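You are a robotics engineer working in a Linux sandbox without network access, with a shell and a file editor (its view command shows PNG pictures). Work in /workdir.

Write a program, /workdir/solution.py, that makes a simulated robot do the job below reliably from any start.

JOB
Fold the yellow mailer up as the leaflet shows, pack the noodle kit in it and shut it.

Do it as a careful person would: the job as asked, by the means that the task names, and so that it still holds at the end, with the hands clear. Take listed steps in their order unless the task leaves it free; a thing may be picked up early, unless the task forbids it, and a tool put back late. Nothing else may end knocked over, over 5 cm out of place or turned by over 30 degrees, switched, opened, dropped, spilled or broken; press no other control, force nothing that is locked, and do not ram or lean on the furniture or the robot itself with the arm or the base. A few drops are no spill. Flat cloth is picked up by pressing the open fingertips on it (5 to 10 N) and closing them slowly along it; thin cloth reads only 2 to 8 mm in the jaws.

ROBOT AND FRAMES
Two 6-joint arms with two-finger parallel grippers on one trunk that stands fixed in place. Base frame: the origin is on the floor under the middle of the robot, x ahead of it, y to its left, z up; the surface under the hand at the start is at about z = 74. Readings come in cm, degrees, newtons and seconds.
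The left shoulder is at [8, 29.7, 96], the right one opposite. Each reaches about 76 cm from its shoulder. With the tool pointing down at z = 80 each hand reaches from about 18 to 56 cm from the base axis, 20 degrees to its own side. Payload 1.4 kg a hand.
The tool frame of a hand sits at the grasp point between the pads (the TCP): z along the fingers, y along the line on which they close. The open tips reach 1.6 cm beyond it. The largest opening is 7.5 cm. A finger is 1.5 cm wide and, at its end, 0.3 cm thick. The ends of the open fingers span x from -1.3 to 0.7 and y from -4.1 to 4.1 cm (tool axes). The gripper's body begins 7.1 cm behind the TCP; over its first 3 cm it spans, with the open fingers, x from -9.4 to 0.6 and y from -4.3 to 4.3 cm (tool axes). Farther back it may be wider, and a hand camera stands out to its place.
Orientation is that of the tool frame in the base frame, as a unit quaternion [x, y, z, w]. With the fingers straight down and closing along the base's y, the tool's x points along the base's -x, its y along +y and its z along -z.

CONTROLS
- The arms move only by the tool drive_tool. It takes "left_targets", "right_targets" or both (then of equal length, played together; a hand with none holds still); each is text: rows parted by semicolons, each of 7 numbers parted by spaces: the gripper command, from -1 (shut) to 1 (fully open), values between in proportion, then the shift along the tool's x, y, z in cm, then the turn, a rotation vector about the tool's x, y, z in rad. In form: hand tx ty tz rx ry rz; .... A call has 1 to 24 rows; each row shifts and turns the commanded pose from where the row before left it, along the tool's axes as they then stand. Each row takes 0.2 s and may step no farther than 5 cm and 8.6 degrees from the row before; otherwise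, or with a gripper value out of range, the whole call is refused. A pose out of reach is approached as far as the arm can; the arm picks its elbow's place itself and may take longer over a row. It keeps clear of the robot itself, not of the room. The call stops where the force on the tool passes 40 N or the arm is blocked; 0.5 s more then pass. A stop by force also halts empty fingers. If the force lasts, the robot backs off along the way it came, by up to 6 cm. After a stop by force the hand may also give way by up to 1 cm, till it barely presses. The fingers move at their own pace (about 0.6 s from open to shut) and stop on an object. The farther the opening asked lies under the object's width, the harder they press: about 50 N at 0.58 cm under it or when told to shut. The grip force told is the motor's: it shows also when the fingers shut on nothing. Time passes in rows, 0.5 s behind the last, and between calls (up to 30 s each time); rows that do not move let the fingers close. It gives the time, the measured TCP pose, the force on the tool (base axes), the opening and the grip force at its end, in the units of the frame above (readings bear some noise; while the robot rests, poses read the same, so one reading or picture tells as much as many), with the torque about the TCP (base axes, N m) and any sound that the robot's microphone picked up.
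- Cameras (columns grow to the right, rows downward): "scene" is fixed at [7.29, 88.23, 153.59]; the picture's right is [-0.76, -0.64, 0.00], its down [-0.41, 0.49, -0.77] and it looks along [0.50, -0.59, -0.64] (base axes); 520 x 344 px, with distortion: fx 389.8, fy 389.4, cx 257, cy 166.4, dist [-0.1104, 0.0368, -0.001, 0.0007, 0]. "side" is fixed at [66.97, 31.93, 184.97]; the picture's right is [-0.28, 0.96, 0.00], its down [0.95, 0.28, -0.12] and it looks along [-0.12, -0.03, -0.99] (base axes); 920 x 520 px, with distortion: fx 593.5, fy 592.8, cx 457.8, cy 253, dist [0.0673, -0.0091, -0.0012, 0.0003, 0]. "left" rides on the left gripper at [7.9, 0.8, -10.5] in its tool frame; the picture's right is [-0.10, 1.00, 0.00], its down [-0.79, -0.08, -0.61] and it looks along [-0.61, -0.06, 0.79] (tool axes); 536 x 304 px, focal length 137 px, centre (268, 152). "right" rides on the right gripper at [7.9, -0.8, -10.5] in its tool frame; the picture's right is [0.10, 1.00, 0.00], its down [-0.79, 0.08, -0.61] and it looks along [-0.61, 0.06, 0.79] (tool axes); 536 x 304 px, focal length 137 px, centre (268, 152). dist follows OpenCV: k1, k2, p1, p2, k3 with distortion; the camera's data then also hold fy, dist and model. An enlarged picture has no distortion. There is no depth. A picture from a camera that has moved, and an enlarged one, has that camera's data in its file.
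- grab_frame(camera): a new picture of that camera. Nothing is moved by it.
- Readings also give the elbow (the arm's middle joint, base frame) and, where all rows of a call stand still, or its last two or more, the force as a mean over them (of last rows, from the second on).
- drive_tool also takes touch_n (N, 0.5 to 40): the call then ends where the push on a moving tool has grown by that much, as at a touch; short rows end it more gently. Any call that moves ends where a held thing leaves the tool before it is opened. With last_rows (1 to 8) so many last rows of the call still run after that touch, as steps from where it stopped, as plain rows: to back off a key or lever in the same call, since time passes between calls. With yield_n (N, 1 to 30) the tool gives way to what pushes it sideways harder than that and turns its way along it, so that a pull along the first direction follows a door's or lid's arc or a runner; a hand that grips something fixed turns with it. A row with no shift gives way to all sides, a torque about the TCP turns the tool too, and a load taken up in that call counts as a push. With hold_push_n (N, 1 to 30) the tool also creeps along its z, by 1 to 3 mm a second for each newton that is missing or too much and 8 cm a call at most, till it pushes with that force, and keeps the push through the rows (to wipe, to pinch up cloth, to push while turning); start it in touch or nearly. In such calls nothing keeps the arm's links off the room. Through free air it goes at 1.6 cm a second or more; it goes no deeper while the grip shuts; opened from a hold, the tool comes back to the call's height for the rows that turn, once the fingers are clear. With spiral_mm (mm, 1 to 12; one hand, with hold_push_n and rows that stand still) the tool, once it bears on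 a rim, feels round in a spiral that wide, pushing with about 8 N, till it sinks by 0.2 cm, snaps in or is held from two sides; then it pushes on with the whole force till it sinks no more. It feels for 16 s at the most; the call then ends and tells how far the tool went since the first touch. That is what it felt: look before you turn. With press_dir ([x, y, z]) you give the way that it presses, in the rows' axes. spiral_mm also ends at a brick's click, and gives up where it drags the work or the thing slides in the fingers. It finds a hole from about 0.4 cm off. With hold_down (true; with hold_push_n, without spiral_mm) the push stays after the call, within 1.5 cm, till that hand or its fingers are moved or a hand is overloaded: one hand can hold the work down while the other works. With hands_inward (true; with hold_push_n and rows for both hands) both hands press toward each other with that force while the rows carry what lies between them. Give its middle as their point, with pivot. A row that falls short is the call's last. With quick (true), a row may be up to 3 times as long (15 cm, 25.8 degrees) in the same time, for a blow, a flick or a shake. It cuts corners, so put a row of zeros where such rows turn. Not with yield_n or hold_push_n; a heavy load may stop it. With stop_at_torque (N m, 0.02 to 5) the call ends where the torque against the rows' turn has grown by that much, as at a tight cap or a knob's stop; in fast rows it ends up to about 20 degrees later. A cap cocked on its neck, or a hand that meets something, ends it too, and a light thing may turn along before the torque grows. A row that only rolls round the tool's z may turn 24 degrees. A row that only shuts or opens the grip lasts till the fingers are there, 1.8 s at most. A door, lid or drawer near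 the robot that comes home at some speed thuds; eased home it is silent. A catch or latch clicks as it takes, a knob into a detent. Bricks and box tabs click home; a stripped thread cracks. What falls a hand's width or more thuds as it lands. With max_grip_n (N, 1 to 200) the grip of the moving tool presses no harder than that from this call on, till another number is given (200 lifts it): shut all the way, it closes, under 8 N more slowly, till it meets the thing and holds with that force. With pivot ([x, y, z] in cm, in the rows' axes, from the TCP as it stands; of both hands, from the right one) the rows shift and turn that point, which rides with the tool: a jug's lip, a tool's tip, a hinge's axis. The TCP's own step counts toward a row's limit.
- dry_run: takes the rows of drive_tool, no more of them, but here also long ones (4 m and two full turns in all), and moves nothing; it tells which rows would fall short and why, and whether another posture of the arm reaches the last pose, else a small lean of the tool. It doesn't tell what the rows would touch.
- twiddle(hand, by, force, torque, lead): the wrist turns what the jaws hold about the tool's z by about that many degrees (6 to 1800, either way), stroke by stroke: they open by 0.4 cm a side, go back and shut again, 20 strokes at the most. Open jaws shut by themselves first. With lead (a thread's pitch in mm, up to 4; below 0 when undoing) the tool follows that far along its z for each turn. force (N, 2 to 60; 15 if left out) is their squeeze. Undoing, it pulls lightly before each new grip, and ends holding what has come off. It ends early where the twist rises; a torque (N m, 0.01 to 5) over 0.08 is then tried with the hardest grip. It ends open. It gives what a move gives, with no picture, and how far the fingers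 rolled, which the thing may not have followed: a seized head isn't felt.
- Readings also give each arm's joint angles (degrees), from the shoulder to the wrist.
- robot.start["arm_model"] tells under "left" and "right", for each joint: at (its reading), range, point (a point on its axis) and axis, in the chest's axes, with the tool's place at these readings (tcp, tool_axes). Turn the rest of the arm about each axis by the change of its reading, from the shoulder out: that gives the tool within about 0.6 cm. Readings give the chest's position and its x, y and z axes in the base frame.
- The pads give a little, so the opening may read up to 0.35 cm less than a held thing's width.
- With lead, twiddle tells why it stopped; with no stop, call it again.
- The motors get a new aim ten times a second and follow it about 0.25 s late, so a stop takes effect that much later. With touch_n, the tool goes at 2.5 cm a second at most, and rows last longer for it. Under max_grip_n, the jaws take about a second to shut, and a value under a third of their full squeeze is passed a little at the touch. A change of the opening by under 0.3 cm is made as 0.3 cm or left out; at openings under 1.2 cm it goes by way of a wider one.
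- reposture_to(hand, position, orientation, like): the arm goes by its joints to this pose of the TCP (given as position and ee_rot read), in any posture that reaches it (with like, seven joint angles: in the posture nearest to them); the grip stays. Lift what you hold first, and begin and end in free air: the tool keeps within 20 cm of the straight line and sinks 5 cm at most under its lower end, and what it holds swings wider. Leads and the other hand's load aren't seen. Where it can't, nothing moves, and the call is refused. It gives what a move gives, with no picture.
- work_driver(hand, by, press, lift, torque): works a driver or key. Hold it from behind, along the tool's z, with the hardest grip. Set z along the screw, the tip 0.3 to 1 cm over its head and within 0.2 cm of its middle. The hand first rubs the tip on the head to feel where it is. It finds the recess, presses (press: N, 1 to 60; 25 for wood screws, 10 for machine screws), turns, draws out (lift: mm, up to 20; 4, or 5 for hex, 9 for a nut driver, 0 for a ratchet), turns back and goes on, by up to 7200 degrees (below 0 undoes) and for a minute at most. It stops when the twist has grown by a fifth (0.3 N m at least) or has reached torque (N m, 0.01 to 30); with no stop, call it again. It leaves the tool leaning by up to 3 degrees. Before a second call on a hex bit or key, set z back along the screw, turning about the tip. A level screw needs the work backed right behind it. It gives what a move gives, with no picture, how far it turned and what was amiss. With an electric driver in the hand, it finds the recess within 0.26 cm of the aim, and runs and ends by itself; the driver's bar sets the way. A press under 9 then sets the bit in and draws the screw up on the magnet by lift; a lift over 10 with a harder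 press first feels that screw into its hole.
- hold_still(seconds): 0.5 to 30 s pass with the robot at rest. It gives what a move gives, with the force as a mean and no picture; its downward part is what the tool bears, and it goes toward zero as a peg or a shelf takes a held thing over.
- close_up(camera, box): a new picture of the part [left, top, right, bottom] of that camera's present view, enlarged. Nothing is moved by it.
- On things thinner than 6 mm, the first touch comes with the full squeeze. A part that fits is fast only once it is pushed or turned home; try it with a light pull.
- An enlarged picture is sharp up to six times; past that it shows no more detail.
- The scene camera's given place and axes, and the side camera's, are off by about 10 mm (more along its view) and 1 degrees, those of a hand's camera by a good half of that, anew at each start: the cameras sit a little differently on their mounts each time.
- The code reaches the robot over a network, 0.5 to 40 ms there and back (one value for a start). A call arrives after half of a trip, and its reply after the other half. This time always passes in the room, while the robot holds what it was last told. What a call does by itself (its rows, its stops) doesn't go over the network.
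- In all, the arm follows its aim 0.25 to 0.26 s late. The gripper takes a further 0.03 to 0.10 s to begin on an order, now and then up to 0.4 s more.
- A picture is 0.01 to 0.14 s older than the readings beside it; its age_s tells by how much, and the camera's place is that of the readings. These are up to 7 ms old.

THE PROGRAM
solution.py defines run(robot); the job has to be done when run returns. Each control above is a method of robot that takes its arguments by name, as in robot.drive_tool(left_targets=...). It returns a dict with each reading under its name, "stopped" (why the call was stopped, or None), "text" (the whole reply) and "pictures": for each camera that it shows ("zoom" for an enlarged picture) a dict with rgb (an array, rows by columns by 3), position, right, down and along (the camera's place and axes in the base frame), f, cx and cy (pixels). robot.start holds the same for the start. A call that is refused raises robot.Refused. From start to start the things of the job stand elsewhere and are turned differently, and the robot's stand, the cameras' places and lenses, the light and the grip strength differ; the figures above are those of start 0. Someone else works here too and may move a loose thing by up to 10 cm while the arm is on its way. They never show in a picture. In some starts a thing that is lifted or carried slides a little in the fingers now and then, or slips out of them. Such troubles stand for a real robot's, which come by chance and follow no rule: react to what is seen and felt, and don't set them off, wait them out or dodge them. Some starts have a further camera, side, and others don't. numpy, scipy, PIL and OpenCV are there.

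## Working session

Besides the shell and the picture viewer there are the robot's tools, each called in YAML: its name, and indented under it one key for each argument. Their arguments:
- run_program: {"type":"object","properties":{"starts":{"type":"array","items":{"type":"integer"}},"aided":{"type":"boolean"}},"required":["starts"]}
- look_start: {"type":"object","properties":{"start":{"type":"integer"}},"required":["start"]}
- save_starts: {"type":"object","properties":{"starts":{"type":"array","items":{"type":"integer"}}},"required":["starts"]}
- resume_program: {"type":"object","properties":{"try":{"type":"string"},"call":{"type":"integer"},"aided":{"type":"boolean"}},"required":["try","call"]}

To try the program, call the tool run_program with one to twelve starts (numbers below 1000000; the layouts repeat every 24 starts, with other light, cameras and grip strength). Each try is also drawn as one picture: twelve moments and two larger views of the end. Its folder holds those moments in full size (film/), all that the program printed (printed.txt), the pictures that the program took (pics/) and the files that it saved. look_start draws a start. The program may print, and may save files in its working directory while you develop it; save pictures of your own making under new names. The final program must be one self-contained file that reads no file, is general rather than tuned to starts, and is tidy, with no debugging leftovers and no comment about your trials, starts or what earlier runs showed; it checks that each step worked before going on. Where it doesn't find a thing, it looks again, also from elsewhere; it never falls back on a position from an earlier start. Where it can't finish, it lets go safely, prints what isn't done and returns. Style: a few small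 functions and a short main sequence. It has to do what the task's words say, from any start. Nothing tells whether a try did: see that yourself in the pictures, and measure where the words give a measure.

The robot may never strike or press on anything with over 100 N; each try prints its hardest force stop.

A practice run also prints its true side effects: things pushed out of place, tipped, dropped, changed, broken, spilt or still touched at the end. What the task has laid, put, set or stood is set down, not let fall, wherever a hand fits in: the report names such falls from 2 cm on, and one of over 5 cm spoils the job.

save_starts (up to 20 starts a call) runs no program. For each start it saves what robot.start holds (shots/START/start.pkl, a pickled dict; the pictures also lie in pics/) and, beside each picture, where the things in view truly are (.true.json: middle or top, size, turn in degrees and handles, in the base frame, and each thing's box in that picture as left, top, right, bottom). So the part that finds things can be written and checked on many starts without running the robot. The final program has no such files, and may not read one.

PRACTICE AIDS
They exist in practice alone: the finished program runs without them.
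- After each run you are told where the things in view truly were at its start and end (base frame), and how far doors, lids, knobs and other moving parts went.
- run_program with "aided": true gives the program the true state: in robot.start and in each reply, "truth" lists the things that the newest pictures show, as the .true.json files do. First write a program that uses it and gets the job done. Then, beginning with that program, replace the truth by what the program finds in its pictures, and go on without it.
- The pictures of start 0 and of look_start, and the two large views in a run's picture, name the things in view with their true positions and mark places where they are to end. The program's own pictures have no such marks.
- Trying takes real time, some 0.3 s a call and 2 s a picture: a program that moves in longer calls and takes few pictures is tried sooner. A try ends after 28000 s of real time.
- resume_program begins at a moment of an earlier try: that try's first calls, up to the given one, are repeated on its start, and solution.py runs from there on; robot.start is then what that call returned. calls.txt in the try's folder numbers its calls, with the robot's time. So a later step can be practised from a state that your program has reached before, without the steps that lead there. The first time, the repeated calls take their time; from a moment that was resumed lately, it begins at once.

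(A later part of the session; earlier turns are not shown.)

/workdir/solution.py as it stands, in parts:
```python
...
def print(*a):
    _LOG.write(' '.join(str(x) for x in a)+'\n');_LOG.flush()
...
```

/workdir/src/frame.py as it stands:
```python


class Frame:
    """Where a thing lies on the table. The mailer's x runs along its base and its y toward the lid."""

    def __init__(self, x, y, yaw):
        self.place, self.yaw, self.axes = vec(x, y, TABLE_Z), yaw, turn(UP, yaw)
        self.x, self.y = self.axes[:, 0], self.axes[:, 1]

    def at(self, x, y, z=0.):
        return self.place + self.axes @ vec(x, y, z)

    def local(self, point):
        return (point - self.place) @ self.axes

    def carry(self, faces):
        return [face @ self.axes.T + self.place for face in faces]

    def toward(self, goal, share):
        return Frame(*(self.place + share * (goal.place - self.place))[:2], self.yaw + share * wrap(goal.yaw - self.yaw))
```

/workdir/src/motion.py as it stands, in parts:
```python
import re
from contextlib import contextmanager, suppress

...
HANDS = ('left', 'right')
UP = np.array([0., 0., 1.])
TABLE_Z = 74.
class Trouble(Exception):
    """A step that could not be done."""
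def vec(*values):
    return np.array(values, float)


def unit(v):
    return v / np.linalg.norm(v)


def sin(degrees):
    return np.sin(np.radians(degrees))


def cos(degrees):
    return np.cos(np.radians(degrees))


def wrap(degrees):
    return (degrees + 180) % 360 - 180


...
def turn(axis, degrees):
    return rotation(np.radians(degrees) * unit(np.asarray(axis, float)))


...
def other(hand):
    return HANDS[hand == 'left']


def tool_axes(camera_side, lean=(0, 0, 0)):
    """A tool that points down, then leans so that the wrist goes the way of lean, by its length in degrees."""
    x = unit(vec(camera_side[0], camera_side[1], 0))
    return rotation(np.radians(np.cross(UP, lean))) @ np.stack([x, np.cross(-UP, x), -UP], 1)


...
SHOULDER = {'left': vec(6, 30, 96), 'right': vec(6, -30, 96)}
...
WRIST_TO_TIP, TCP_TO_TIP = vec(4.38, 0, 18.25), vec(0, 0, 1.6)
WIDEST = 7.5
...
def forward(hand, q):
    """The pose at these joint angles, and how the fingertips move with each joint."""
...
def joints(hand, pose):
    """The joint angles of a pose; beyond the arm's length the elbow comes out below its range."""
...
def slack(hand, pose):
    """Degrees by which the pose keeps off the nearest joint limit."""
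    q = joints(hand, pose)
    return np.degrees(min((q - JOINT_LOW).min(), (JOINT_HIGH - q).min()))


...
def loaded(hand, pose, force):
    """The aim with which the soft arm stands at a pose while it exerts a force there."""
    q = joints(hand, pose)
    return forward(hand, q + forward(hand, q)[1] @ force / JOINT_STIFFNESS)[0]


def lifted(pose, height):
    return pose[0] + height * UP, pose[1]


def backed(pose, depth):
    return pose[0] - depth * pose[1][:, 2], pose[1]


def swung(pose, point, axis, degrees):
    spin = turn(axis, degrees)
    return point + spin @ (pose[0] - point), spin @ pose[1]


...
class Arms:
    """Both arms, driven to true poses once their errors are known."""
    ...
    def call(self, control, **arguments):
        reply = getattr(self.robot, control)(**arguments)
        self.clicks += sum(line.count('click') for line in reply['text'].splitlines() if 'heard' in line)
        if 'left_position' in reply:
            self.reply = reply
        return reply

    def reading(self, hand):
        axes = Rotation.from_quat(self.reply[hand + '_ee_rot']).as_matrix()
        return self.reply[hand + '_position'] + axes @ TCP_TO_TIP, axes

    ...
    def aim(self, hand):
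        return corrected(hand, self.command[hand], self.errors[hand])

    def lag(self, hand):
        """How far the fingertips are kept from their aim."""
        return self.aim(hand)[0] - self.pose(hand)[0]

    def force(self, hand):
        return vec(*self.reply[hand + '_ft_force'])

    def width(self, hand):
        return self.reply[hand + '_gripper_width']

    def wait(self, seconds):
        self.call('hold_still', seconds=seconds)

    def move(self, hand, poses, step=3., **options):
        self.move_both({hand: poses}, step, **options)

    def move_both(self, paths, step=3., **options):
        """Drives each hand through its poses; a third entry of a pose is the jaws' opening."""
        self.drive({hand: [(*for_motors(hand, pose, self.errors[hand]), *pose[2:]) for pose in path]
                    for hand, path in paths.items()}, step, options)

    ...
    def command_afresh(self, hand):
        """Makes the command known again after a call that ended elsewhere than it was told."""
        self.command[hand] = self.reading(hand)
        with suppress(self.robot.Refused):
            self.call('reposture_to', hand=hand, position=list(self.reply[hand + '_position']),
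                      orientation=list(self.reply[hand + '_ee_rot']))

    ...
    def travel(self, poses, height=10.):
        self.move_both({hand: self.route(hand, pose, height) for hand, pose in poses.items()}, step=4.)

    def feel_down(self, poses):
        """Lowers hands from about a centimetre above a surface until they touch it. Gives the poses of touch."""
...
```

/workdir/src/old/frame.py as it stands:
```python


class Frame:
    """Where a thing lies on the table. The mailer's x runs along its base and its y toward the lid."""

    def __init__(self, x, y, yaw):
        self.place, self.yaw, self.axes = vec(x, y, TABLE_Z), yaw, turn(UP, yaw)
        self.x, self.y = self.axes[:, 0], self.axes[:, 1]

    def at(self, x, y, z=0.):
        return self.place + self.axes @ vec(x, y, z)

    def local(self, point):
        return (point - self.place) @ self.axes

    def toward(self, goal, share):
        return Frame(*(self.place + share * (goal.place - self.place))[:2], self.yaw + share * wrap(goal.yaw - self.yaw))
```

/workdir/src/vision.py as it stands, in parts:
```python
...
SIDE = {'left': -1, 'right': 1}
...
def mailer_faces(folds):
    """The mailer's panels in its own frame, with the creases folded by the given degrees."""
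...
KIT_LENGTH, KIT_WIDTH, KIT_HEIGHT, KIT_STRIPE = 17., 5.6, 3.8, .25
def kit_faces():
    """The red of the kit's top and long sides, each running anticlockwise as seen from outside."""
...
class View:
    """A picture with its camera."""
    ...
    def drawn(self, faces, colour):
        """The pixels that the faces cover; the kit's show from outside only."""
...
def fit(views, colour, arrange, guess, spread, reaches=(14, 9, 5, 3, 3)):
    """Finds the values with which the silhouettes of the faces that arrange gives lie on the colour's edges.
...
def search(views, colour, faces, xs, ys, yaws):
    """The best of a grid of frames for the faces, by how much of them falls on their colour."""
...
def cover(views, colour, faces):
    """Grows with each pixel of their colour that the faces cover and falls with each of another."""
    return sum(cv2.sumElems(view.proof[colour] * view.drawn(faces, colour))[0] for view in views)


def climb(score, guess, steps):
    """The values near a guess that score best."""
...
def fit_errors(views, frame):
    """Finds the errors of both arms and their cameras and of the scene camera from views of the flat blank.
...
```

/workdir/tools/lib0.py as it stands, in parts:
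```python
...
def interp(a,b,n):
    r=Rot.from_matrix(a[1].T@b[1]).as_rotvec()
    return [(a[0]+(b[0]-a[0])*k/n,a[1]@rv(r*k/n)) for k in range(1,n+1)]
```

```bash
cd /workdir && cat > src/looks.py <<'E'


# ---- Looking ----

OVER_LID = 27.


def toward_shoulder(hand, point):
    return unit((SHOULDER[hand] - point) * (1, 1, 0))


def leaning(hand, poses_at, least=0):
    """The poses at the least lean of the tool with which the hand reaches all of them, or comes nearest to it."""
    return poses_at(max(range(least, 61, 5), key=lambda lean: min(8, *(slack(hand, pose) for pose in poses_at(lean)))))


def take_view(arms, camera):
    picture = arms.call('grab_frame', camera=camera)['pictures'][camera]
    return View(camera, picture, arms.reading(camera) if camera in HANDS else None, arms.errors[camera])


def stand_by(arms, hands=HANDS, swing=20):
    """Takes hands aside, to where their cameras look in on the work."""
    def pose(side):
        out = vec(-sin(swing), -side * cos(swing), 0)
        return vec(42, 0, TABLE_Z + 17) + 24 * out, tool_axes(out, 15 * out)

    poses = {hand: pose(SIDE[hand]) for hand in hands if np.linalg.norm(arms.aim(hand)[0] - pose(SIDE[hand])[0]) > .5}
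    if poses:
        arms.travel(poses, OVER_LID)


def survey_poses(hand, target, count=12):
    """Poses from which a hand's camera sees a place, as unlike in their joints as can be."""
    dice, side, poses = np.random.default_rng(0), -SIDE[hand], []
    for x, y, z, roll, lean, way in dice.uniform((30, -10, 10, 0, 0, 0), (47, 24, 16, 360, 62, 360), (4000, 6)):
        tip, axes = vec(x, side * y, TABLE_Z + z), tool_axes((cos(roll), sin(roll)), lean * vec(cos(way), sin(way), 0))
        camera, gaze, wrist = tip + axes @ (7.9, 0, -12.1), axes @ (-.61, 0, .79), tip - axes @ WRIST_TO_TIP
        if (camera[2] > TABLE_Z + 14 and gaze[2] < -.35 and gaze @ unit(target - camera) > .6 and wrist[0] > 24
                and side * wrist[1] > -8 and slack(hand, (tip, axes)) > 8):
            poses.append((tip, axes))
    angles, chosen = np.array([joints(hand, pose) for pose in poses]), [0]
    while len(chosen) < count:
        chosen.append(np.linalg.norm(angles[:, None] - angles[chosen], axis=2).min(1).argmax())
    return [poses[k] for k in sorted(chosen, key=lambda k: angles[k, 5])]


def search_mailer(views, folds):
    return search(views, 'yellow', mailer_faces(folds), np.arange(26, 67, 2.5), np.arange(-25, 51, 2.5), range(0, 360, 10))


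def calibrate(arms):
    """Looks at the flat blank from many poses, which tells the errors of the arms and cameras. Gives the blank's frame."""
    for swing in (20, 60, 0):
        stand_by(arms, swing=swing)
        views = [take_view(arms, camera) for camera in ('scene', *HANDS)]
        frame = search_mailer(views, {})
        for hand in HANDS:
            arms.travel({other(hand): (vec(25, 42 * SIDE[hand], TABLE_Z + 18), tool_axes((-1, 0)))}, 14)
            for pose in survey_poses(hand, frame.at(0, 6)):
                arms.travel({hand: pose}, 13)
                views.append(take_view(arms, hand))
        errors, frame, share = fit_errors(views, frame)
        note('calibrated', share, *[np.r_[np.degrees(errors[h][:6]), errors[h][6:12]].round(1) for h in HANDS])  #dev
        if share > .75:
            arms.errors = errors
            return frame
    raise Trouble('the flat mailer was not found')


class Mailer:
    """Where the mailer lies and how far its creases are folded."""

    def __init__(self, arms, frame):
        self.arms, self.frame, self.folds = arms, frame, {}

    def look(self, expected=None, hands=HANDS):
        """Finds the mailer anew; expected tells of the creases that have been worked on since the last look."""
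        for swing in (20, 60, 0):
            stand_by(self.arms, hands, swing)
            views = [take_view(self.arms, camera) for camera in ('scene', *hands)]
            if (self.match(views, self.frame, expected or {})
                    or self.match(views, search_mailer(views, {**self.folds, **(expected or {})}), expected or {})):
                return self.frame
        raise Trouble('the mailer is not to be made out')

    def match(self, views, frame, expected):
        folds = {**self.folds, **expected}

        def score(place, changes):
            return cover(views, 'yellow', Frame(*place).carry(mailer_faces({**folds, **changes})))

        place = *frame.place[:2], frame.yaw
        for _ in range(2):
            for name, angle in expected.items():
                folds[name] = max(range(0, 125, 5), key=lambda trial: score(place, {name: trial}) - abs(trial - angle))
            place = climb(lambda trial: score(trial, {}), place, (1.5, 1.5, 6))
        values, share = fit(views, 'yellow', lambda v: Frame(*v[:3]).carry(mailer_faces(dict(zip(folds, v[3:])))),
                            (*place, *folds.values()), (1, 1, 3) + (2,) * len(folds), (7, 4, 3))
        compare(self.arms, values, folds, share)  #dev
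        if share > .7:
            self.frame, self.folds = Frame(*values[:3]), dict(zip(folds, values[3:]))
        return share > .7


def match_kit(views, xs, ys):
    """The kit's frame, if it is in the views."""
    faces = kit_faces()
    near = search(views, 'red', faces[:1], xs, ys, range(0, 180, 12))
    score = lambda values: cover(views, 'red', Frame(*values).carry(faces))
    starts = (*near.place[:2], near.yaw), (*near.at(0, KIT_STRIPE * KIT_WIDTH)[:2], near.yaw + 180)
    best = max((climb(score, start, (2, 2, 10)) for start in starts), key=score)
    area = sum((view.drawn(Frame(*best).carry(faces), 'red') & view.plain).sum() for view in views)
    compare_kit(best, score(best), area)  #dev
    return Frame(*best) if score(best) > 100 + .4 * area else None


def look_at_kit(arms, spot):
    """Looks at a place from two sides with the right hand."""
    views = []
    for swing in (40, -40):
        side = turn(UP, swing) @ toward_shoulder('right', spot)
        poses_at = lambda lean: [backed((spot + 2 * UP, tool_axes(side, 12 * side + lean * toward_shoulder('right', spot))), 16)]
        arms.travel({'right': leaning('right', poses_at)[0]}, 12)
        views.append(take_view(arms, 'right'))
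    return views


def find_kit(arms, spot=None):
    """Finds the kit from close by: at a place where it should be, or else anywhere on the table."""
    for elsewhere in (vec(48, -15, TABLE_Z), vec(62, -15, TABLE_Z), vec(38, -28, TABLE_Z), vec(50, 5, TABLE_Z)):
        if spot is None:
            views = [take_view(arms, 'scene'), take_view(arms, 'left')] + look_at_kit(arms, elsewhere)
            spot = search(views, 'red', kit_faces()[:1], np.arange(24, 82, 1.5), np.arange(-45, 40, 1.5), range(0, 180, 15)).place
        for _ in range(2):
            kit = match_kit(look_at_kit(arms, spot), *(middle + np.arange(-15, 16, 1.5) for middle in spot[:2]))
            if kit is None or np.linalg.norm(kit.place - spot) < 5:
                break
            spot = kit.place
        if kit is not None:
            return kit
        spot = None
    raise Trouble('the noodle kit was not found')
E
cat > src/steps.py <<'E'


# ---- Holding and moving ----

FLAT_HOME, HOME, KIT_REST = Frame(41, 1, 0), Frame(42, 0, -90), Frame(63, -25, 185)


@contextmanager
def holding_down(arms, hand, pose, force, height):
    """The shut fingertips press on a place meanwhile."""
    arms.gap[hand] = 0
    arms.travel({hand: lifted(pose, 2)}, height)
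    touch = arms.feel_down({hand: lifted(pose, 1)})[hand]
    note('touch', hand, round(touch[0][2] - pose[0][2], 2))  #dev
    arms.move(hand, [loaded(hand, touch, -force * UP)], step=1)
    yield
    arms.move(hand, [lifted(touch, .5), lifted(touch, 6)])


def pinch(arms, hand, pose, depth, height, gap):
    """Comes down over an upright panel and shuts the jaws on it."""
    arms.gap[hand] = gap
    arms.travel({hand: backed(pose, depth)}, height)
    arms.move(hand, [pose, (*pose, 0), pose, pose], max_grip_n=25)
    if not .04 < arms.width(hand) < .5:
        raise Trouble('the jaws did not get the card')


def release(arms, hand, pose):
    arms.move(hand, [pose, (*lifted(pose, .2), 3), lifted(pose, .2), lifted(pose, 8)], step=2)


@contextmanager
def holding_wall(mailer, hand, lean=0):
    """Pinches the front wall, slides the mailer to where both hands reach all of it, and bears down meanwhile."""
    def grip(f):
        out = SIDE[hand] * f.x
        return f.at(5 * SIDE[hand], -6.6 + 3 * sin(lean), 3), tool_axes(out, 18 * out + lean * f.y)

    arms, start = mailer.arms, mailer.frame
    pinch(arms, hand, grip(start), 6, OVER_LID if start.local(arms.aim(hand)[0])[1] > 0 else 12, 4)
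    legs = 2 + int(abs(wrap(start.yaw - HOME.yaw)) / 15)
    arms.move(hand, [lifted(grip(start.toward(HOME, share)), .15) for share in np.linspace(0, 1, legs)], step=1.5)
    arms.move(hand, [loaded(hand, grip(HOME), -12 * UP)], step=1)
    mailer.frame = HOME
    yield mailer.look(hands=[other(hand)])
    release(arms, hand, grip(HOME))


def drag_blank(arms, start, goal):
    """Draws the flat blank over the table by a fingertip of each hand."""
    middle, way = start.toward(goal, .5), [start.toward(goal, share) for share in np.linspace(0, 1, 7)]

    def path(hand, height):
        spot = middle.local(middle.place + (0, -10 * SIDE[hand], height))
        return leaning(hand, lambda lean: [(f.at(*spot), tool_axes(turn(UP, f.yaw - middle.yaw) @ toward_shoulder(hand, middle.at(*spot)),
                                                                   lean * toward_shoulder(hand, f.at(*spot)))) for f in way], 10)

    arms.gap.update(left=0, right=0)
    arms.travel({hand: lifted(path(hand, 0)[0], 2) for hand in HANDS}, 8)
    touch = arms.feel_down({hand: lifted(path(hand, 0)[0], 1) for hand in HANDS})
    note('touch', *[round(touch[h][0][2] - TABLE_Z, 2) for h in HANDS])  #dev
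    paths = {hand: path(hand, touch[hand][0][2] - TABLE_Z) for hand in HANDS}
    pull = {hand: paths[hand][-1][0] - paths[hand][0][0] for hand in HANDS}
    arms.move_both({hand: [loaded(hand, paths[hand][0], -8 * UP)]
                    + [loaded(hand, pose, -8 * UP + 4 * pull[hand] / max(1.5, np.linalg.norm(pull[hand]))) for pose in paths[hand]]
                    for hand in HANDS}, step=1.5)
    angles(arms, 'dragged', hands=HANDS)  #dev
    arms.move_both({hand: [arms.pose(hand), lifted(arms.pose(hand), 5)] for hand in HANDS}, step=1.5)


def place_blank(mailer):
    """Brings the blank before the robot with its lid to the left, on a track that keeps the lid clear of all else."""
    def track(yaw):
        return Frame(*FLAT_HOME.place[:2] + (np.interp(yaw, (30, 60), (0, 8)), .5 * max(0, -100 - yaw)), yaw)

    for _ in range(12):
        f = mailer.look()
        yaw = wrap(f.yaw)
        off = np.linalg.norm(track(yaw).place - f.place)
        if off < 2 and abs(yaw) < 7:
            return
        goal = track(yaw if off > 8 else yaw - np.clip(yaw, -45, 45))
        note('drag to', goal.place[:2], round(goal.yaw))  #dev
        drag_blank(mailer.arms, f, f.toward(goal, min(1, 20 / max(1, off))))
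    raise Trouble('the blank would not slide into place')


# ---- Folding the tray ----

class Crease:
    """A crease on the table and the way that its panel swings."""

    def __init__(self, place, inward):
        self.place, self.inward = place, inward
        self.along = np.cross(UP, inward)
        self.along *= -np.sign(self.along[0])

    def at(self, radius, angle):
        return self.place + radius * (sin(angle) * UP - cos(angle) * self.inward)

    def angle(self, point):
        return np.degrees(np.arctan2((point - self.place)[2], (self.place - point) @ self.inward))

    def beyond(self, radius, angle, bend):
        """A place on the panel that follows the wall, which is bent against the wall."""
        return self.at(min(radius, WALL), angle) + self.at(max(0, radius - WALL), angle + bend) - self.place

    def axes(self, lean, tilt=15):
        """A tool whose jaws close across the crease and that leans outward and a little toward the robot."""
        return tool_axes(self.along, -lean * self.inward) @ turn((0, 1, 0), -tilt)


WALL = 6.2
PRIES = [(0, 3, -3, 3.2), (0, 8, 0, 3.6), (0, -3, -7, 3.2), (15, 10, -2, 3.6), (0, 3, 2, 4.2)]


def pry(arms, hand, crease, width):
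    """Raises a flat panel by 2 cm: the fingertips push against its edge and carry it up. Gives the tool's orientation."""
    along, inward = crease.along, crease.inward
    for twist, tilt, lean, push in PRIES:
        axes = tool_axes(along * cos(twist) + inward * sin(twist), tilt * along - lean * inward)
        outside = crease.at(width + 1.8, 0), axes
        arms.gap[hand] = 0
        arms.travel({hand: lifted(outside, 2)}, 4)
        table = arms.feel_down({hand: lifted(outside, 1)})[hand][0][2] - TABLE_Z
        arc = lambda heights: [(crease.at(width, np.degrees(np.arcsin(h / width))) + push * inward + table * UP, axes) for h in heights]
        arms.move(hand, [lifted(outside, table - .6)] + arc([-.6]), step=.7)
        arms.move(hand, arc(np.r_[np.arange(-.4, 1.1, .18), 1.4, 2]))
        angles(arms, 'pried table %.2f edge %.2f' % (table, (arms.pose(hand)[0] - crease.at(np.sqrt(width ** 2 - 4), 0)) @ inward), hands=[hand])  #dev
        if arms.lag(hand) @ inward > 1:
            return axes
    raise Trouble('a flat panel would not come up')


def get_under(arms, hand, crease):
    """Takes a flat wall up to about 60 degrees by its edge, lets it spring back and puts the fingertips under it."""
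    for _ in range(3):
        axes = turn(np.cross(crease.inward, UP), 10) @ pry(arms, hand, crease, WALL)
        arms.move(hand, [(crease.at(WALL, 21) + 3 * crease.inward, axes)]
                  + [(crease.at(WALL, angle) + 2.7 * crease.inward, axes) for angle in range(26, 59, 8)], step=.5)
        angles(arms, 'raised', hands=[hand])  #dev
        if arms.lag(hand) @ crease.inward > .7:
            arms.move(hand, [(crease.at(WALL, 58) - 1.5 * crease.inward, axes), (crease.at(WALL + 4, 35), axes),
                             (crease.at(WALL + 3, 6), crease.axes(63)), (crease.at(4.8, 12), crease.axes(63))], step=2)
            angles(arms, 'under', hands=[hand])  #dev
            return
    raise Trouble('a panel kept slipping off the fingertips')


def sweep(arms, hand, crease, stations):
    """Pushes a panel up from below by stations of (radius, angle, bend of the next crease, push inward, lean)."""
    arms.move(hand, [(crease.beyond(radius, angle, bend) + push * crease.inward, crease.axes(lean))
                     for radius, angle, bend, push, lean in stations], step=1.5)
    angles(arms, 'swept', hands=[hand])  #dev


def overfold(arms, hand, crease):
    """Presses a wall far in and keeps it there till the crease has set."""
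    for angle in range(136, 167, 3):
        arms.move(hand, [(crease.at(4.3, angle), crease.axes(25))])
        if crease.angle(arms.pose(hand)[0]) > 145:
            break
    arms.wait(25)
    angles(arms, 'over %d tip %d' % (angle, crease.angle(arms.pose(hand)[0])), hands=[hand])  #dev
    arms.move(hand, [(crease.at(4.3, angle), crease.axes(min(55, 170 - angle))) for angle in range(130, 69, -20)]
              + [(crease.at(14, 35), crease.axes(45))], step=1.5)


def fold_back_wall(mailer):
    arms, f = mailer.arms, mailer.frame
    crease = Crease(f.at(0, 6.6), -f.y)
    with holding_down(arms, 'right', (f.at(3, -3.2), tool_axes(-f.x, -40 * f.y)), 16, 10):
        pry(arms, 'left', crease, 24.7)
        sweep(arms, 'left', crease, [(24.7, 5, 10, 2.3, 10), (24.7, 7, 18, 2, 35), (24.7, 8, 28, 1.8, 62), (22, 9, 30, 0, 68),
                                     (18, 12, 30, 0, 70), (12, 21, 28, 0, 72), (5.3, 42, 0, 0, 72), (4.3, 68, 0, 0, 70),
                                     (4.3, 90, 0, 0, 65), (4.3, 120, 0, 0, 50)])
        overfold(arms, 'left', crease)


def fold_front_wall(mailer):
    arms, f = mailer.arms, mailer.frame
    crease = Crease(f.at(4.5, -6.6), f.y)
    with holding_down(arms, 'left', (f.at(-2.5, 1), tool_axes(-f.x, -25 * f.x)), 14, OVER_LID):
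        get_under(arms, 'right', crease)
        sweep(arms, 'right', crease, [(4.3, 42, 0, 0, 62), (4.3, 85, 0, 0, 55), (4.3, 115, 0, 0, 35)])
        overfold(arms, 'right', crease)


# An ear is swept by rows of (radius, angle, height, lean, roll); a back ear is pushed low, lest its wall tip forward.
EAR_SWEEP = {'front': [(11, -22, 3.6, 44, 76), (7.5, -35, 2.4, 44, 76), (5, -42, 2.4, 44, 76), (4.2, -20, 2.4, 44, 76),
                       (4.2, 10, 2.4, 44, 76), (4.2, 40, 2.4, 44, 76), (4.2, 70, 2.4, 44, 76)],
             'back': [(10, -24, 3.6, 58, 0), (7.5, -38, 1.6, 58, 0), (5.6, -45, 1.5, 58, 0), (5, -20, 1.5, 58, 0),
                      (4.8, 10, 1.6, 58, 0), (4.5, 40, 2.3, 55, 0), (4.3, 60, 2.6, 48, 20), (4.2, 80, 2.6, 44, 55)]}
EAR_OVERFOLD = [(4.2, 100, 2.4, 44, 74), (4.2, 120, 2.3, 40, 74), (4.2, 150, 1.9, 36, 74)]
EAR_RETREAT = [(4.2, 120, 2.1, 40, 74), (4.5, 100, 2.4, 44, 74), (5, 70, 2.4, 44, 74), (7, 40, 2.4, 44, 74), (11, 30, 4, 44, 74)]


def fold_ear(arms, hand, f, wall):
    out, end = SIDE[hand] * f.x, 1 if wall == 'back' else -1

    def at(radius, angle, height, lean, roll):
        return (f.at(SIDE[hand] * (10.3 + radius * cos(angle)), end * (6.9 - radius * sin(angle)), height),
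                tool_axes(-out * sin(roll) - f.y * cos(roll), lean * out - (5 + 2 * end + 12 * cos(roll)) * f.y))

    arms.gap[hand] = 0
    arms.travel({hand: at(*EAR_SWEEP[wall][0])}, 9)
    arms.move(hand, [at(*row) for row in EAR_SWEEP[wall] + EAR_OVERFOLD], step=1.5)
    arms.wait(10)
    angles(arms, 'ear', hands=[hand])  #dev
    arms.move(hand, [at(*row) for row in EAR_RETREAT], step=2)


def fold_ears(mailer, hand):
    with holding_wall(mailer, other(hand), -3) as f:
        for wall in ('front', 'back'):
            fold_ear(mailer.arms, hand, f, wall)


def stand_lid(arms, hand, f):
    """Pushes the lid forward by its wing, so that the back wall stands upright on its ears."""
    axes = Crease(f.place, -SIDE[hand] * f.x).axes(65, 25)
    at = lambda x, y: (f.at(SIDE[hand] * x, y, 12), axes)
    arms.travel({hand: at(20, 11)}, 13)
    arms.move(hand, [at(17, 14.5), at(12, 14.5), at(12, 4), at(12, 8), at(20, 6)], step=2)
    angles(arms, 'stood', hands=[hand])  #dev


# The jaws straddle a side by rows of (lower fingertip inside the outer crease, its height, opening, lean). The upper
# fingertip slides outward along the inner wall as it goes, which bends the wall's top before the inner crease.
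FORK = [(-2.5, 4.75, 2.4, 60), (-.5, 5.05, 2.4, 60), (.3, 4.85, 2.4, 60), (.5, 3.55, 2.6, 56), (.5, 2.35, 2.9, 50),
        (.3, 1.55, 3.4, 39), (-.2, 1.3, 3.4, 20), (-.5, 1.1, 3, 5), (-.8, 1.15, 2.8, -7), (-.8, 1.55, 2.8, -7)]


def roll_over(arms, hand, root):
    """Raises a side from under its inner wall and rolls that over. Ends with the jaws shut on both walls."""
    def fork(inside, height, gap, lean):
        lower = root.place + inside * root.inward + height * UP
        return lower + gap / 2 * (sin(lean) * UP + cos(lean) * root.inward), root.axes(lean), gap

    sweep(arms, hand, root, [(10.3, 5, 28, 0, 64), (9.1, 20, 29, 0, 64), (7.7, 45, 30, 0, 62)])
    for row in FORK:
        arms.move(hand, [fork(*row)], step=1, max_grip_n=30)
        if VERBOSE: angles(arms, str(row), hands=[hand], cam=hand)  #dev
    for lean in range(-7, 9, 3):
        arms.move(hand, [fork(-.35, 1.7, 0, lean)] * 3, step=1)
        angles(arms, 'shut %d' % lean, hands=[hand], cam=hand)  #dev
        if arms.width(hand) < .9:
            return
    raise Trouble('an inner wall would not roll over')


def seat_tabs(arms, hand):
    """Eases the grip on both walls of a side and strokes the inner one down till its tabs click home."""
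    pose, before = arms.pose(hand), arms.clicks
    for grip in (30, 12, 7):
        arms.move(hand, [pose] * 5, max_grip_n=grip)
    for depth in np.arange(.3, 1.7, .3):
        arms.move(hand, [lifted(pose, -depth)])
        angles(arms, 'down %.1f' % depth, hands=[hand], cam=hand)  #dev
        if arms.clicks > before:
            break
    release(arms, hand, arms.pose(hand))


def fold_side(mailer, hand):
    arms = mailer.arms
    with holding_wall(mailer, other(hand)) as f:
        if mailer.folds['back'] < 84:
            stand_lid(arms, hand, f)
        get_under(arms, hand, Crease(f.at(17 * SIDE[hand], -2), -SIDE[hand] * f.x))
        roll_over(arms, hand, Crease(f.at(10.6 * SIDE[hand], -2), -SIDE[hand] * f.x))
        seat_tabs(arms, hand)


# ---- The kit ----

def kit_grip(kit, tilt):
    """The jaws close across the kit; the tool leans toward the kit's own x."""
    return kit.at(0, 0, 1.3), tool_axes(kit.x, tilt * kit.x)


def plan_kit_grip(kit, goal):
    """The kit, named from its better end, and the tool's tilt with which the right hand takes it to a goal; or None."""
    ends = sorted((Frame(*kit.place[:2], kit.yaw + half) for half in (0, 180)), key=lambda end: -end.x @ goal.x)
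    for end, tilt in product(ends, (20, 30, 40)):
        way = [kit_grip(end.toward(goal, share), tilt) for share in np.linspace(0, 1, 5)]
        if min(slack('right', pose) for pose in way + [lifted(way[0], 7), lifted(way[-1], 7)]) > 6:
            return end, tilt
    return None


def draw_kit(arms, kit):
    """Draws a kit that is out of the jaws' reach nearer, by a fingertip on its nearer end."""
    spot = min((kit.at(x, 0, KIT_HEIGHT) for x in (-5.5, 5.5)), key=lambda p: np.linalg.norm(p - SHOULDER['right']))
    toward = toward_shoulder('right', spot)
    pose = leaning('right', lambda lean: [(spot + height * UP, tool_axes(toward, lean * toward)) for height in (0, 5)], 20)[0]
    arms.gap['right'] = 0
    arms.travel({'right': lifted(pose, 2)}, 10)
    tip, axes = arms.feel_down({'right': lifted(pose, 1)})['right']
    arms.move('right', [loaded('right', (tip + way * toward, axes), -5 * UP) for way in range(0, 13, 2)], step=1)
    angles(arms, 'drawn', hands=['right'])  #dev
    arms.move('right', [lifted(arms.pose('right'), 8)])


def grip_kit(arms, spot, goal):
    """Finds the kit and takes it in the right hand. Gives its frame and the tool's tilt."""
    for _ in range(5):
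        kit = find_kit(arms, spot)
        spot, plan = kit.place, plan_kit_grip(kit, goal)
        if plan is None:
            draw_kit(arms, kit)
            spot = spot + 10 * toward_shoulder('right', spot)
            continue
        grip = kit_grip(*plan)
        arms.gap['right'] = WIDEST
        arms.travel({'right': lifted(grip, 6)}, 10)
        arms.move('right', [grip, grip, (*grip, 0), grip, grip], step=2, max_grip_n=12)
        angles(arms, 'kit gripped', hands=['right'])  #dev
        if abs(arms.width('right') - KIT_WIDTH) < .6:
            return plan
        arms.move('right', [(*grip, WIDEST), grip, lifted(grip, 8)])
    raise Trouble('the noodle kit could not be gripped')


def set_kit_aside(arms):
    kit, tilt = grip_kit(arms, None, KIT_REST)
    rest = kit_grip(KIT_REST, tilt)
    arms.move('right', [lifted(kit_grip(kit.toward(KIT_REST, share), tilt), .9) for share in np.linspace(0, 1, 5)]
              + [rest, rest, (*rest, WIDEST), rest, lifted(rest, 7)], step=2)


def pack_kit(mailer):
    arms, f = mailer.arms, mailer.frame
    beside = Frame(*f.at(23, -1)[:2], f.yaw)
    kit, tilt = grip_kit(arms, KIT_REST.place, beside)
    tip, axes = kit_grip(Frame(*f.at(0, -.5)[:2], f.yaw), tilt)
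    goal = tip + .3 * UP, turn(f.x, 8) @ axes
    arms.move('right', [lifted(kit_grip(kit.toward(beside, share), tilt), .9) for share in np.linspace(0, 1, 5)]
              + [lifted(kit_grip(beside, tilt), 8), lifted(goal, 8), lifted(goal, 1.2)], step=2)
    angles(arms, 'kit over', hands=['right']);true_kit(arms)  #dev
    arms.move('right', [lifted(goal, -.1), (*goal, WIDEST), goal, lifted(goal, 11)], step=1.5)
    angles(arms, 'kit in', hands=['right']);true_kit(arms)  #dev


# ---- The lid ----

def crease_wings(mailer):
    """Both hands pinch a wing and twist it forward."""
    def grip(hand, wing):
        out = SIDE[hand] * f.x
        pose = f.at(13.3 * SIDE[hand], 6.4, 13.9), tool_axes(out, 48 * out)
        return swung(pose, f.at(9.76 * SIDE[hand], 6.6), -SIDE[hand] * UP, wing)

    arms, f = mailer.arms, mailer.frame
    arms.gap.update(left=6, right=6)
    arms.travel({hand: lifted(backed(grip(hand, 0), 3), 3) for hand in HANDS}, 19)
    arms.move_both({hand: [grip(hand, 0), (*grip(hand, 0), 0), grip(hand, 0)] for hand in HANDS}, max_grip_n=25)
    angles(arms, 'wings pinched', hands=HANDS)  #dev
    arms.move_both({hand: [lifted(grip(hand, wing), -.3) for wing in range(10, 101, 10)] for hand in HANDS})
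    arms.wait(3)
    angles(arms, 'wings in', hands=HANDS)  #dev
    arms.move_both({hand: [grip(hand, 85), grip(hand, 70), grip(hand, 55), (*grip(hand, 55), 4), backed(grip(hand, 55), 6)] for hand in HANDS})


def press_wing(mailer, hand):
    """Folds a wing nearly flat against the lid, so that it springs back to about a right angle."""
    def jaws(x, behind, gap):
        return f.at(x * SIDE[hand], 6.6 + behind - gap / 2, 13.4), tool_axes(SIDE[hand] * f.x, 52 * SIDE[hand] * f.x), gap

    arms = mailer.arms
    with holding_wall(mailer, other(hand)) as f:
        arms.gap[hand] = 5
        arms.travel({hand: jaws(17.5, 1.5, 5)}, 16)
        arms.move(hand, [jaws(*row) for row in [(13.5, 1.5, 5), (11.5, 1.2, 5), (10, .8, 4.7), (8.5, .5, 4), (6.5, .3, 3.2), (6.5, .1, 2)]], step=1)
        arms.wait(8)
        angles(arms, 'pressed', hands=[hand], cam=hand)  #dev
        arms.move(hand, [jaws(6.5, .8, 4), jaws(16.5, .8, 4)], step=2)


def crease_tuck(mailer):
    def grip(tuck, lid, sink=0.):
        pose = swung((f.at(1, 6.6, 20.9), tool_axes(f.x, 28 * f.x)), f.at(0, 6.6, 19.25), f.x, tuck)
        return swung(lifted(pose, -sink), f.at(0, 6.6, 6.3), f.x, lid)

    arms, f = mailer.arms, mailer.frame
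    pinch(arms, 'right', grip(12, 0), 5.5, OVER_LID, 6)
    angles(arms, 'tuck pinched', hands=['right'])  #dev
    arms.move('right', [grip(tuck, -tuck / 4.4, 1.2) for tuck in range(20, 111, 10)])
    arms.wait(10)
    angles(arms, 'tuck over', hands=['right'])  #dev
    arms.move('right', [grip(80, -5, .7), grip(60, 15, .7), grip(60, 5), (*grip(60, 5), 4), backed(grip(60, 5), 6)])


# The jaws straddle the lid's front crease by rows of (rear fingertip's y and height, lean toward the robot, opening).
SHUTTING = [(8.5, 22.7, 0, 6), (7.8, 20.2, 0, 5.5), (6, 17.9, 0, 5.1), (4, 16.2, 0, 4.1), (3.3, 14.5, 0, 3.5), (1.4, 13.5, 12, 3.5),
            (-.3, 11.9, 26, 3.5), (-1.4, 10.3, 36, 3.5), (-2, 8.8, 42, 3.5), (-2.1, 8.6, 15, 4.5), (-2.3, 8.3, 0, 7.5), (-3, 7, 0, 7.5),
            (-3.5, 6.1, 0, 7.5)]


def shut_lid(mailer):
    def fork(y, z, lean, gap):
        return f.at(1, y, z) - gap / 2 * (cos(lean) * f.y + sin(lean) * UP), turn(f.x, lean) @ tool_axes(f.x, 25 * f.x), gap

    arms, f = mailer.arms, mailer.frame
    arms.gap['right'] = WIDEST
    arms.travel({'right': fork(*SHUTTING[0])}, OVER_LID)
    for row in SHUTTING:
        arms.move('right', [fork(*row)], step=1, max_grip_n=15)
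        angles(arms, str(row), hands=['right'], cam='scene')  #dev
    arms.wait(5)
    arms.move('right', [lifted(arms.aim('right'), 8)], step=1.5)
E
sed -i 's/^from contextlib import contextmanager, suppress$/from contextlib import contextmanager, suppress\nfrom itertools import product/' src/motion.py
cat > src/dev.py <<'E'


np.set_printoptions(precision=2,suppress=True,linewidth=200)
import pickle
_LOG=open('log.txt','w')
def note(*a):
    _LOG.write(' '.join(('%.2f'%x if isinstance(x,float) else str(x)) for x in a)+'\n');_LOG.flush()
VERBOSE=False;TRUTH={};NCALL=[0];QUIET=False
NAMES={'front wall':'front','back wall':'back','tuck flap':'tuck','lid wing':'wing','outer wall':'side','wall top':'rim','inner wall':'liner'}
def myname(n):
    n=n.replace('yellow mailer ','')
    for a,b in NAMES.items(): n=n.replace(a,b)
    return n
def ab(n): return ''.join(w[0].upper() for w in n.split()[:-1])+n.split()[-1][:2]
_call=Arms.call
def _dcall(self,control,**k):
    r=_call(self,control,**k);NCALL[0]+=1
    for t in r.get('truth',[]) or []: TRUTH[myname(t['name'])]=dict(t,at=NCALL[0])
    extra=[l for l in r['text'].split('\n') if not l.startswith(('stops so','stopped in','time','left_','right_','chest','left joints','right joints'))]
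    if control in('grab_frame','close_up') and 'heard' in r['text']: note('  !heard in picture',r['text'])
    if control not in('grab_frame','close_up') and (extra or r['stopped']): note('  !#%d'%NCALL[0],r['stopped'] or '',*extra)
    return r
Arms.call=_dcall
def true_frame():
    m=TRUTH['yellow mailer'];return Frame(m['centre'][0],m['centre'][1],m['yaw'])
LAST={};SIDECAM=[True]
def angles(arms,tag='',cam='side',hands=(),full=False):
    if QUIET or 'truth' not in arms.robot.start: return note(f'#{NCALL[0]} {tag}',*['%s w%.2f'%(h[0],arms.width(h)) for h in hands])
    if cam=='side' and SIDECAM[0]:
        try: r=arms.call('grab_frame',camera=cam)
        except arms.robot.Refused: SIDECAM[0]=False
    if cam!='side' or not SIDECAM[0]: r=arms.call('grab_frame',camera='scene' if cam=='side' else cam)
    m=TRUTH['yellow mailer']
    now={ab(myname(t['name'])):t['now'] for t in r['truth'] if 'now' in t}
    M=(*m['centre'][:2],m['yaw'],m['tilt']);txt=''
    if 'M' not in LAST or np.abs(np.subtract(M,LAST['M'])).max()>.25 or full: txt='M(%.1f %.1f %d %d) '%M;LAST['M']=M
    for k in sorted(now):
        if abs(now[k]-LAST.get(k,0))>1.5 or (full and abs(now[k])>1.5): txt+=f'{k}={now[k]:.0f} ';LAST[k]=now[k]
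    note(f'#{NCALL[0]} {tag}:',txt,*[state(arms,h) for h in hands])
    return true_frame()
def state(arms,h):
    f=true_frame();p=arms.pose(h)[0];s=lambda v,n=1:'('+' '.join('%.*f'%(n,x) for x in v)+')'
    return '| %s%s lag%s F%s'%(h[0],s(f.local(p)),s(arms.lag(h)@f.axes),s(f.axes.T@arms.force(h),0))+(' w%.2f'%arms.width(h) if arms.width(h)>.01 else '')
def compare(arms,v,folds,share):
    est=dict(zip(folds,v[3:]))
    if 'yellow mailer' not in TRUTH: return note(f'#{NCALL[0]} LOOK %.2f (%.1f %.1f %.0f)'%(share,*v[:3]),*['%s=%.0f'%(ab(n),a) for n,a in est.items()])
    f=true_frame();m=TRUTH['yellow mailer'];old=lambda t:'?' if t['at']<NCALL[0]-3 else ''
    note(f'#{NCALL[0]} LOOK %.2f (%.1f %.1f %.0f) err(%.1f %.1f %.1f)%s'%(share,*v[:3],*(v[:2]-f.place[:2]),wrap(v[2]-f.yaw),old(m)),
         *['%s=%.0f/%.0f%s'%(ab(n),est.get(n,0),t['now'],old(t)) for n,t in sorted(TRUTH.items()) if 'now' in t and (abs(est.get(n,0)-t['now'])>4 or abs(t['now']-LAST.get('L'+n,0))>3)])
    for n,t in TRUTH.items():
        if 'now' in t: LAST['L'+n]=t['now']
def compare_kit(v,score,area):
    k=TRUTH.get('noodle kit')
    note(f'#{NCALL[0]} KIT',v,'score %d/%d'%(score,area),*(['err',v[:2]-k['centre'][:2],round(wrap(v[2]-k['yaw'])),k['centre'][2],k.get('tilt')] if k else []))
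_move=Arms.move_both
def _dmove(self,paths,*a,**k):
    for h,p in paths.items():
        s=[slack(h,x) if x[0][2]<TABLE_Z+25 else 99 for x in p];i=int(np.argmin(s))
        if s[i]<1: note('  !slack #%d'%NCALL[0],h,'%d/%d'%(i,len(p)),round(s[i]),np.degrees(joints(h,p[i])).round(),p[i][0].round())
    return _move(self,paths,*a,**k)
Arms.move_both=_dmove
def sync(arms):
    for h in HANDS: arms.command_afresh(h)
def peek(arms,cam,point,half=24):
    p=arms.call('grab_frame',camera=cam)['pictures'][cam];d=point-vec(*p['position'])
    u=p['cx']+p['f']*(d@p['right'])/(d@p['along']);v=p['cy']+p['f']*(d@p['down'])/(d@p['along'])
    return arms.call('close_up',camera=cam,box=[int(u-half*1.5),int(v-half),int(u+half*1.5),int(v+half)])
def true_kit(arms,cam='right'):
    if 'truth' not in arms.robot.start: return
    _=arms.call('grab_frame',camera=cam);m=TRUTH['noodle kit'];k=Frame(m['centre'][0],m['centre'][1],m['yaw'])
    note('kit',m['centre'],m['yaw'],m.get('tilt'),'seen' if m['at']==NCALL[0] else 'STALE','local',true_frame().local(k.place),wrap(2*(k.yaw-true_frame().yaw))/2);return k
def checkpoint(mailer,tag):
    """Saves what a resumed run needs."""
    a=mailer.arms;note(f'== {tag} @{NCALL[0]} t={a.reply["time"]:.0f}')
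    pickle.dump((a.errors,a.command,a.gap,(*mailer.frame.place[:2],mailer.frame.yaw),mailer.folds),open(f'cp{NCALL[0]}.pkl','wb'))
def restore(robot,b64):
    import base64
    errors,command,gap,f,folds=pickle.loads(base64.b64decode(b64))
    arms=Arms(robot);arms.errors,arms.command,arms.gap=errors,command,gap;m=Mailer(arms,Frame(*f));m.folds=folds;return m
def run(robot):
    try: main(robot)
    except Trouble as e: note('TROUBLE',e)
    except Exception:
        import traceback;note(traceback.format_exc())
E
cat > exp.py <<'E'
def stages(m):
    arms=m.arms
    yield 'aside',lambda:set_kit_aside(arms),None
    yield 'place',lambda:place_blank(m),None
    yield 'back',lambda:fold_back_wall(m),{'back':85,'lid':5,'tuck':0}
    yield 'front',lambda:fold_front_wall(m),{'front':85}
    for h in ('right','left'): yield h+' ears',lambda:fold_ears(m,h),{h+' front ear':90,h+' back ear':90,'back':80}
    for h in ('left','right'): yield h+' side',lambda:fold_side(m,h),{h+' side':90,h+' rim':87,h+' liner':93,'back':90}
    yield 'pack',lambda:pack_kit(m),{}
    yield 'wings',lambda:crease_wings(m),{'left wing':55,'right wing':55}
    for h in ('right','left'): yield h+' wing',lambda:press_wing(m,h),{h+' wing':90}
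    yield 'tuck',lambda:crease_tuck(m),{'tuck':65}
    yield 'shut',lambda:shut_lid(m),{'lid':90,'tuck':90}
def main(robot):
    if RESUME: m=restore(robot,RESUME)
    else:
        arms=Arms(robot);m=Mailer(arms,calibrate(arms));checkpoint(m,'calibrated')
    go=FIRST is None
    for name,step,expect in stages(m):
        go=go or name==FIRST
        if not go: continue
        step()
        if expect is not None: m.look(expect)
        checkpoint(m,name)
        if name==UNTIL: break
E
cat > mk.sh <<'E'
#!/bin/bash
# usage: mk.sh [UNTIL] [FIRST cpfile]
cd /workdir; cat src/motion.py src/frame.py src/vision.py src/looks.py src/steps.py src/dev.py exp.py > solution.py
echo "UNTIL='$1'" >> solution.py
if [ -n "$2" ]; then echo "FIRST='$2';RESUME='$(base64 -w0 $3)'" >> solution.py; else echo "FIRST=RESUME=None" >> solution.py; fi
python3 -m py_compile solution.py
E
./mk.sh && python3 - <<'E'
exec(open('/workdir/solution.py').read())
for h in HANDS:
  for t in (vec(45,30,74),vec(40,0,74),vec(55,35,74)):
    P=survey_poses(h,t);print(h,np.degrees([joints(h,p) for p in P]).std(0))
for sw in (20,60,0):
    out=vec(-sin(sw),cos(sw),0);p=vec(42,0,91)+24*out,tool_axes(out,15*out);print(sw,p[0],np.degrees(joints('left',p)))
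K=[(71.5,-6.4,150),(54,-11.8,-44),(48.4,-11.9,-155),(38.3,3,-150),(34.3,-27,46),(55.2,-10.6,151),(40.1,-17.8,86),(55.8,-16.2,-62),(46.7,-17.4,162),(43.6,-23.1,57),(67,-23.2,130),(50,-8.9,174),(46.6,-10.5,66),(43,-21.6,-56),(44.3,-13.4,-52),(50.4,.4,103),(43.7,-33.7,136),(39.2,-22.9,86),(53.3,-15.8,-18),(64.4,-8.4,161)]
for i,k in enumerate(K):
    p=plan_kit_grip(Frame(*k),KIT_REST);print(i,k,p and (wrap(p[0].yaw),p[1]),end=' | ')
print(plan_kit_grip(KIT_REST,Frame(41,-23,-90)))
E
```

```text
left [22.16 17.7  32.08 39.08 30.42 81.28]
left [21.85 24.58 39.68 44.64 34.07 70.19]
left [20.53 22.55 37.48 43.48 32.52 75.25]
right [23.46 22.11 38.34 43.31 24.9  76.04]
right [21.82 20.71 42.01 44.69 34.4  72.73]
right [19.67 21.1  36.74 42.15 32.8  72.44]
20 [33.79 22.55 91.  ] [-14.19   1.58 114.34  55.51  12.36  54.88]
60 [21.22 12.   91.  ] [-50.21 -11.9  126.86  50.93  -5.13 -19.57]
0 [42. 24. 91.] [-8.7  20.28 91.71 65.69 14.82 81.  ]
0 (71.5, -6.4, 150) None | 1 (54, -11.8, -44) (136, 30) | 2 (48.4, -11.9, -155) (-155, 30) | 3 (38.3, 3, -150) (-150, 30) | 4 (34.3, -27, 46) (-134, 30) | 5 (55.2, -10.6, 151) (151, 30) | 6 (40.1, -17.8, 86) (-94, 30) | 7 (55.8, -16.2, -62) (118, 30) | 8 (46.7, -17.4, 162) (162, 30) | 9 (43.6, -23.1, 57) (-123, 30) | 10 (67, -23.2, 130) None | 11 (50, -8.9, 174) (174, 30) | 12 (46.6, -10.5, 66) (-114, 30) | 13 (43, -21.6, -56) (124, 30) | 14 (44.3, -13.4, -52) (128, 30) | 15 (50.4, 0.4, 103) (-77, 30) | 16 (43.7, -33.7, 136) (136, 30) | 17 (39.2, -22.9, 86) (-94, 30) | 18 (53.3, -15.8, -18) (162, 30) | 19 (64.4, -8.4, 161) (161, 40) | (<__main__.Frame object at 0x7f794c655470>, 30)
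```

```bash
cd /workdir && sed -i 's/for swing in (20, 60, 0):/for swing in SWINGS:/; s/def stand_by(arms, hands=HANDS, swing=20)/def stand_by(arms, hands=HANDS, swing=0)/; s/^OVER_LID = 27\./OVER_LID = 27.\nSWINGS = 0, 30, -15/' src/looks.py && ./mk.sh front && cat > tools/logs.sh <<'E'
#!/bin/bash
# usage: logs.sh run [grep pattern]
cd /workdir; for D in runs/$1_*; do echo "### $D"; grep -E "${2:-.}" $D/log.txt | cut -c1-${W:-200}; grep -v '^$' $D/printed.txt | tail -3; done
E
chmod +x tools/logs.sh
```

```text
(no output)
```

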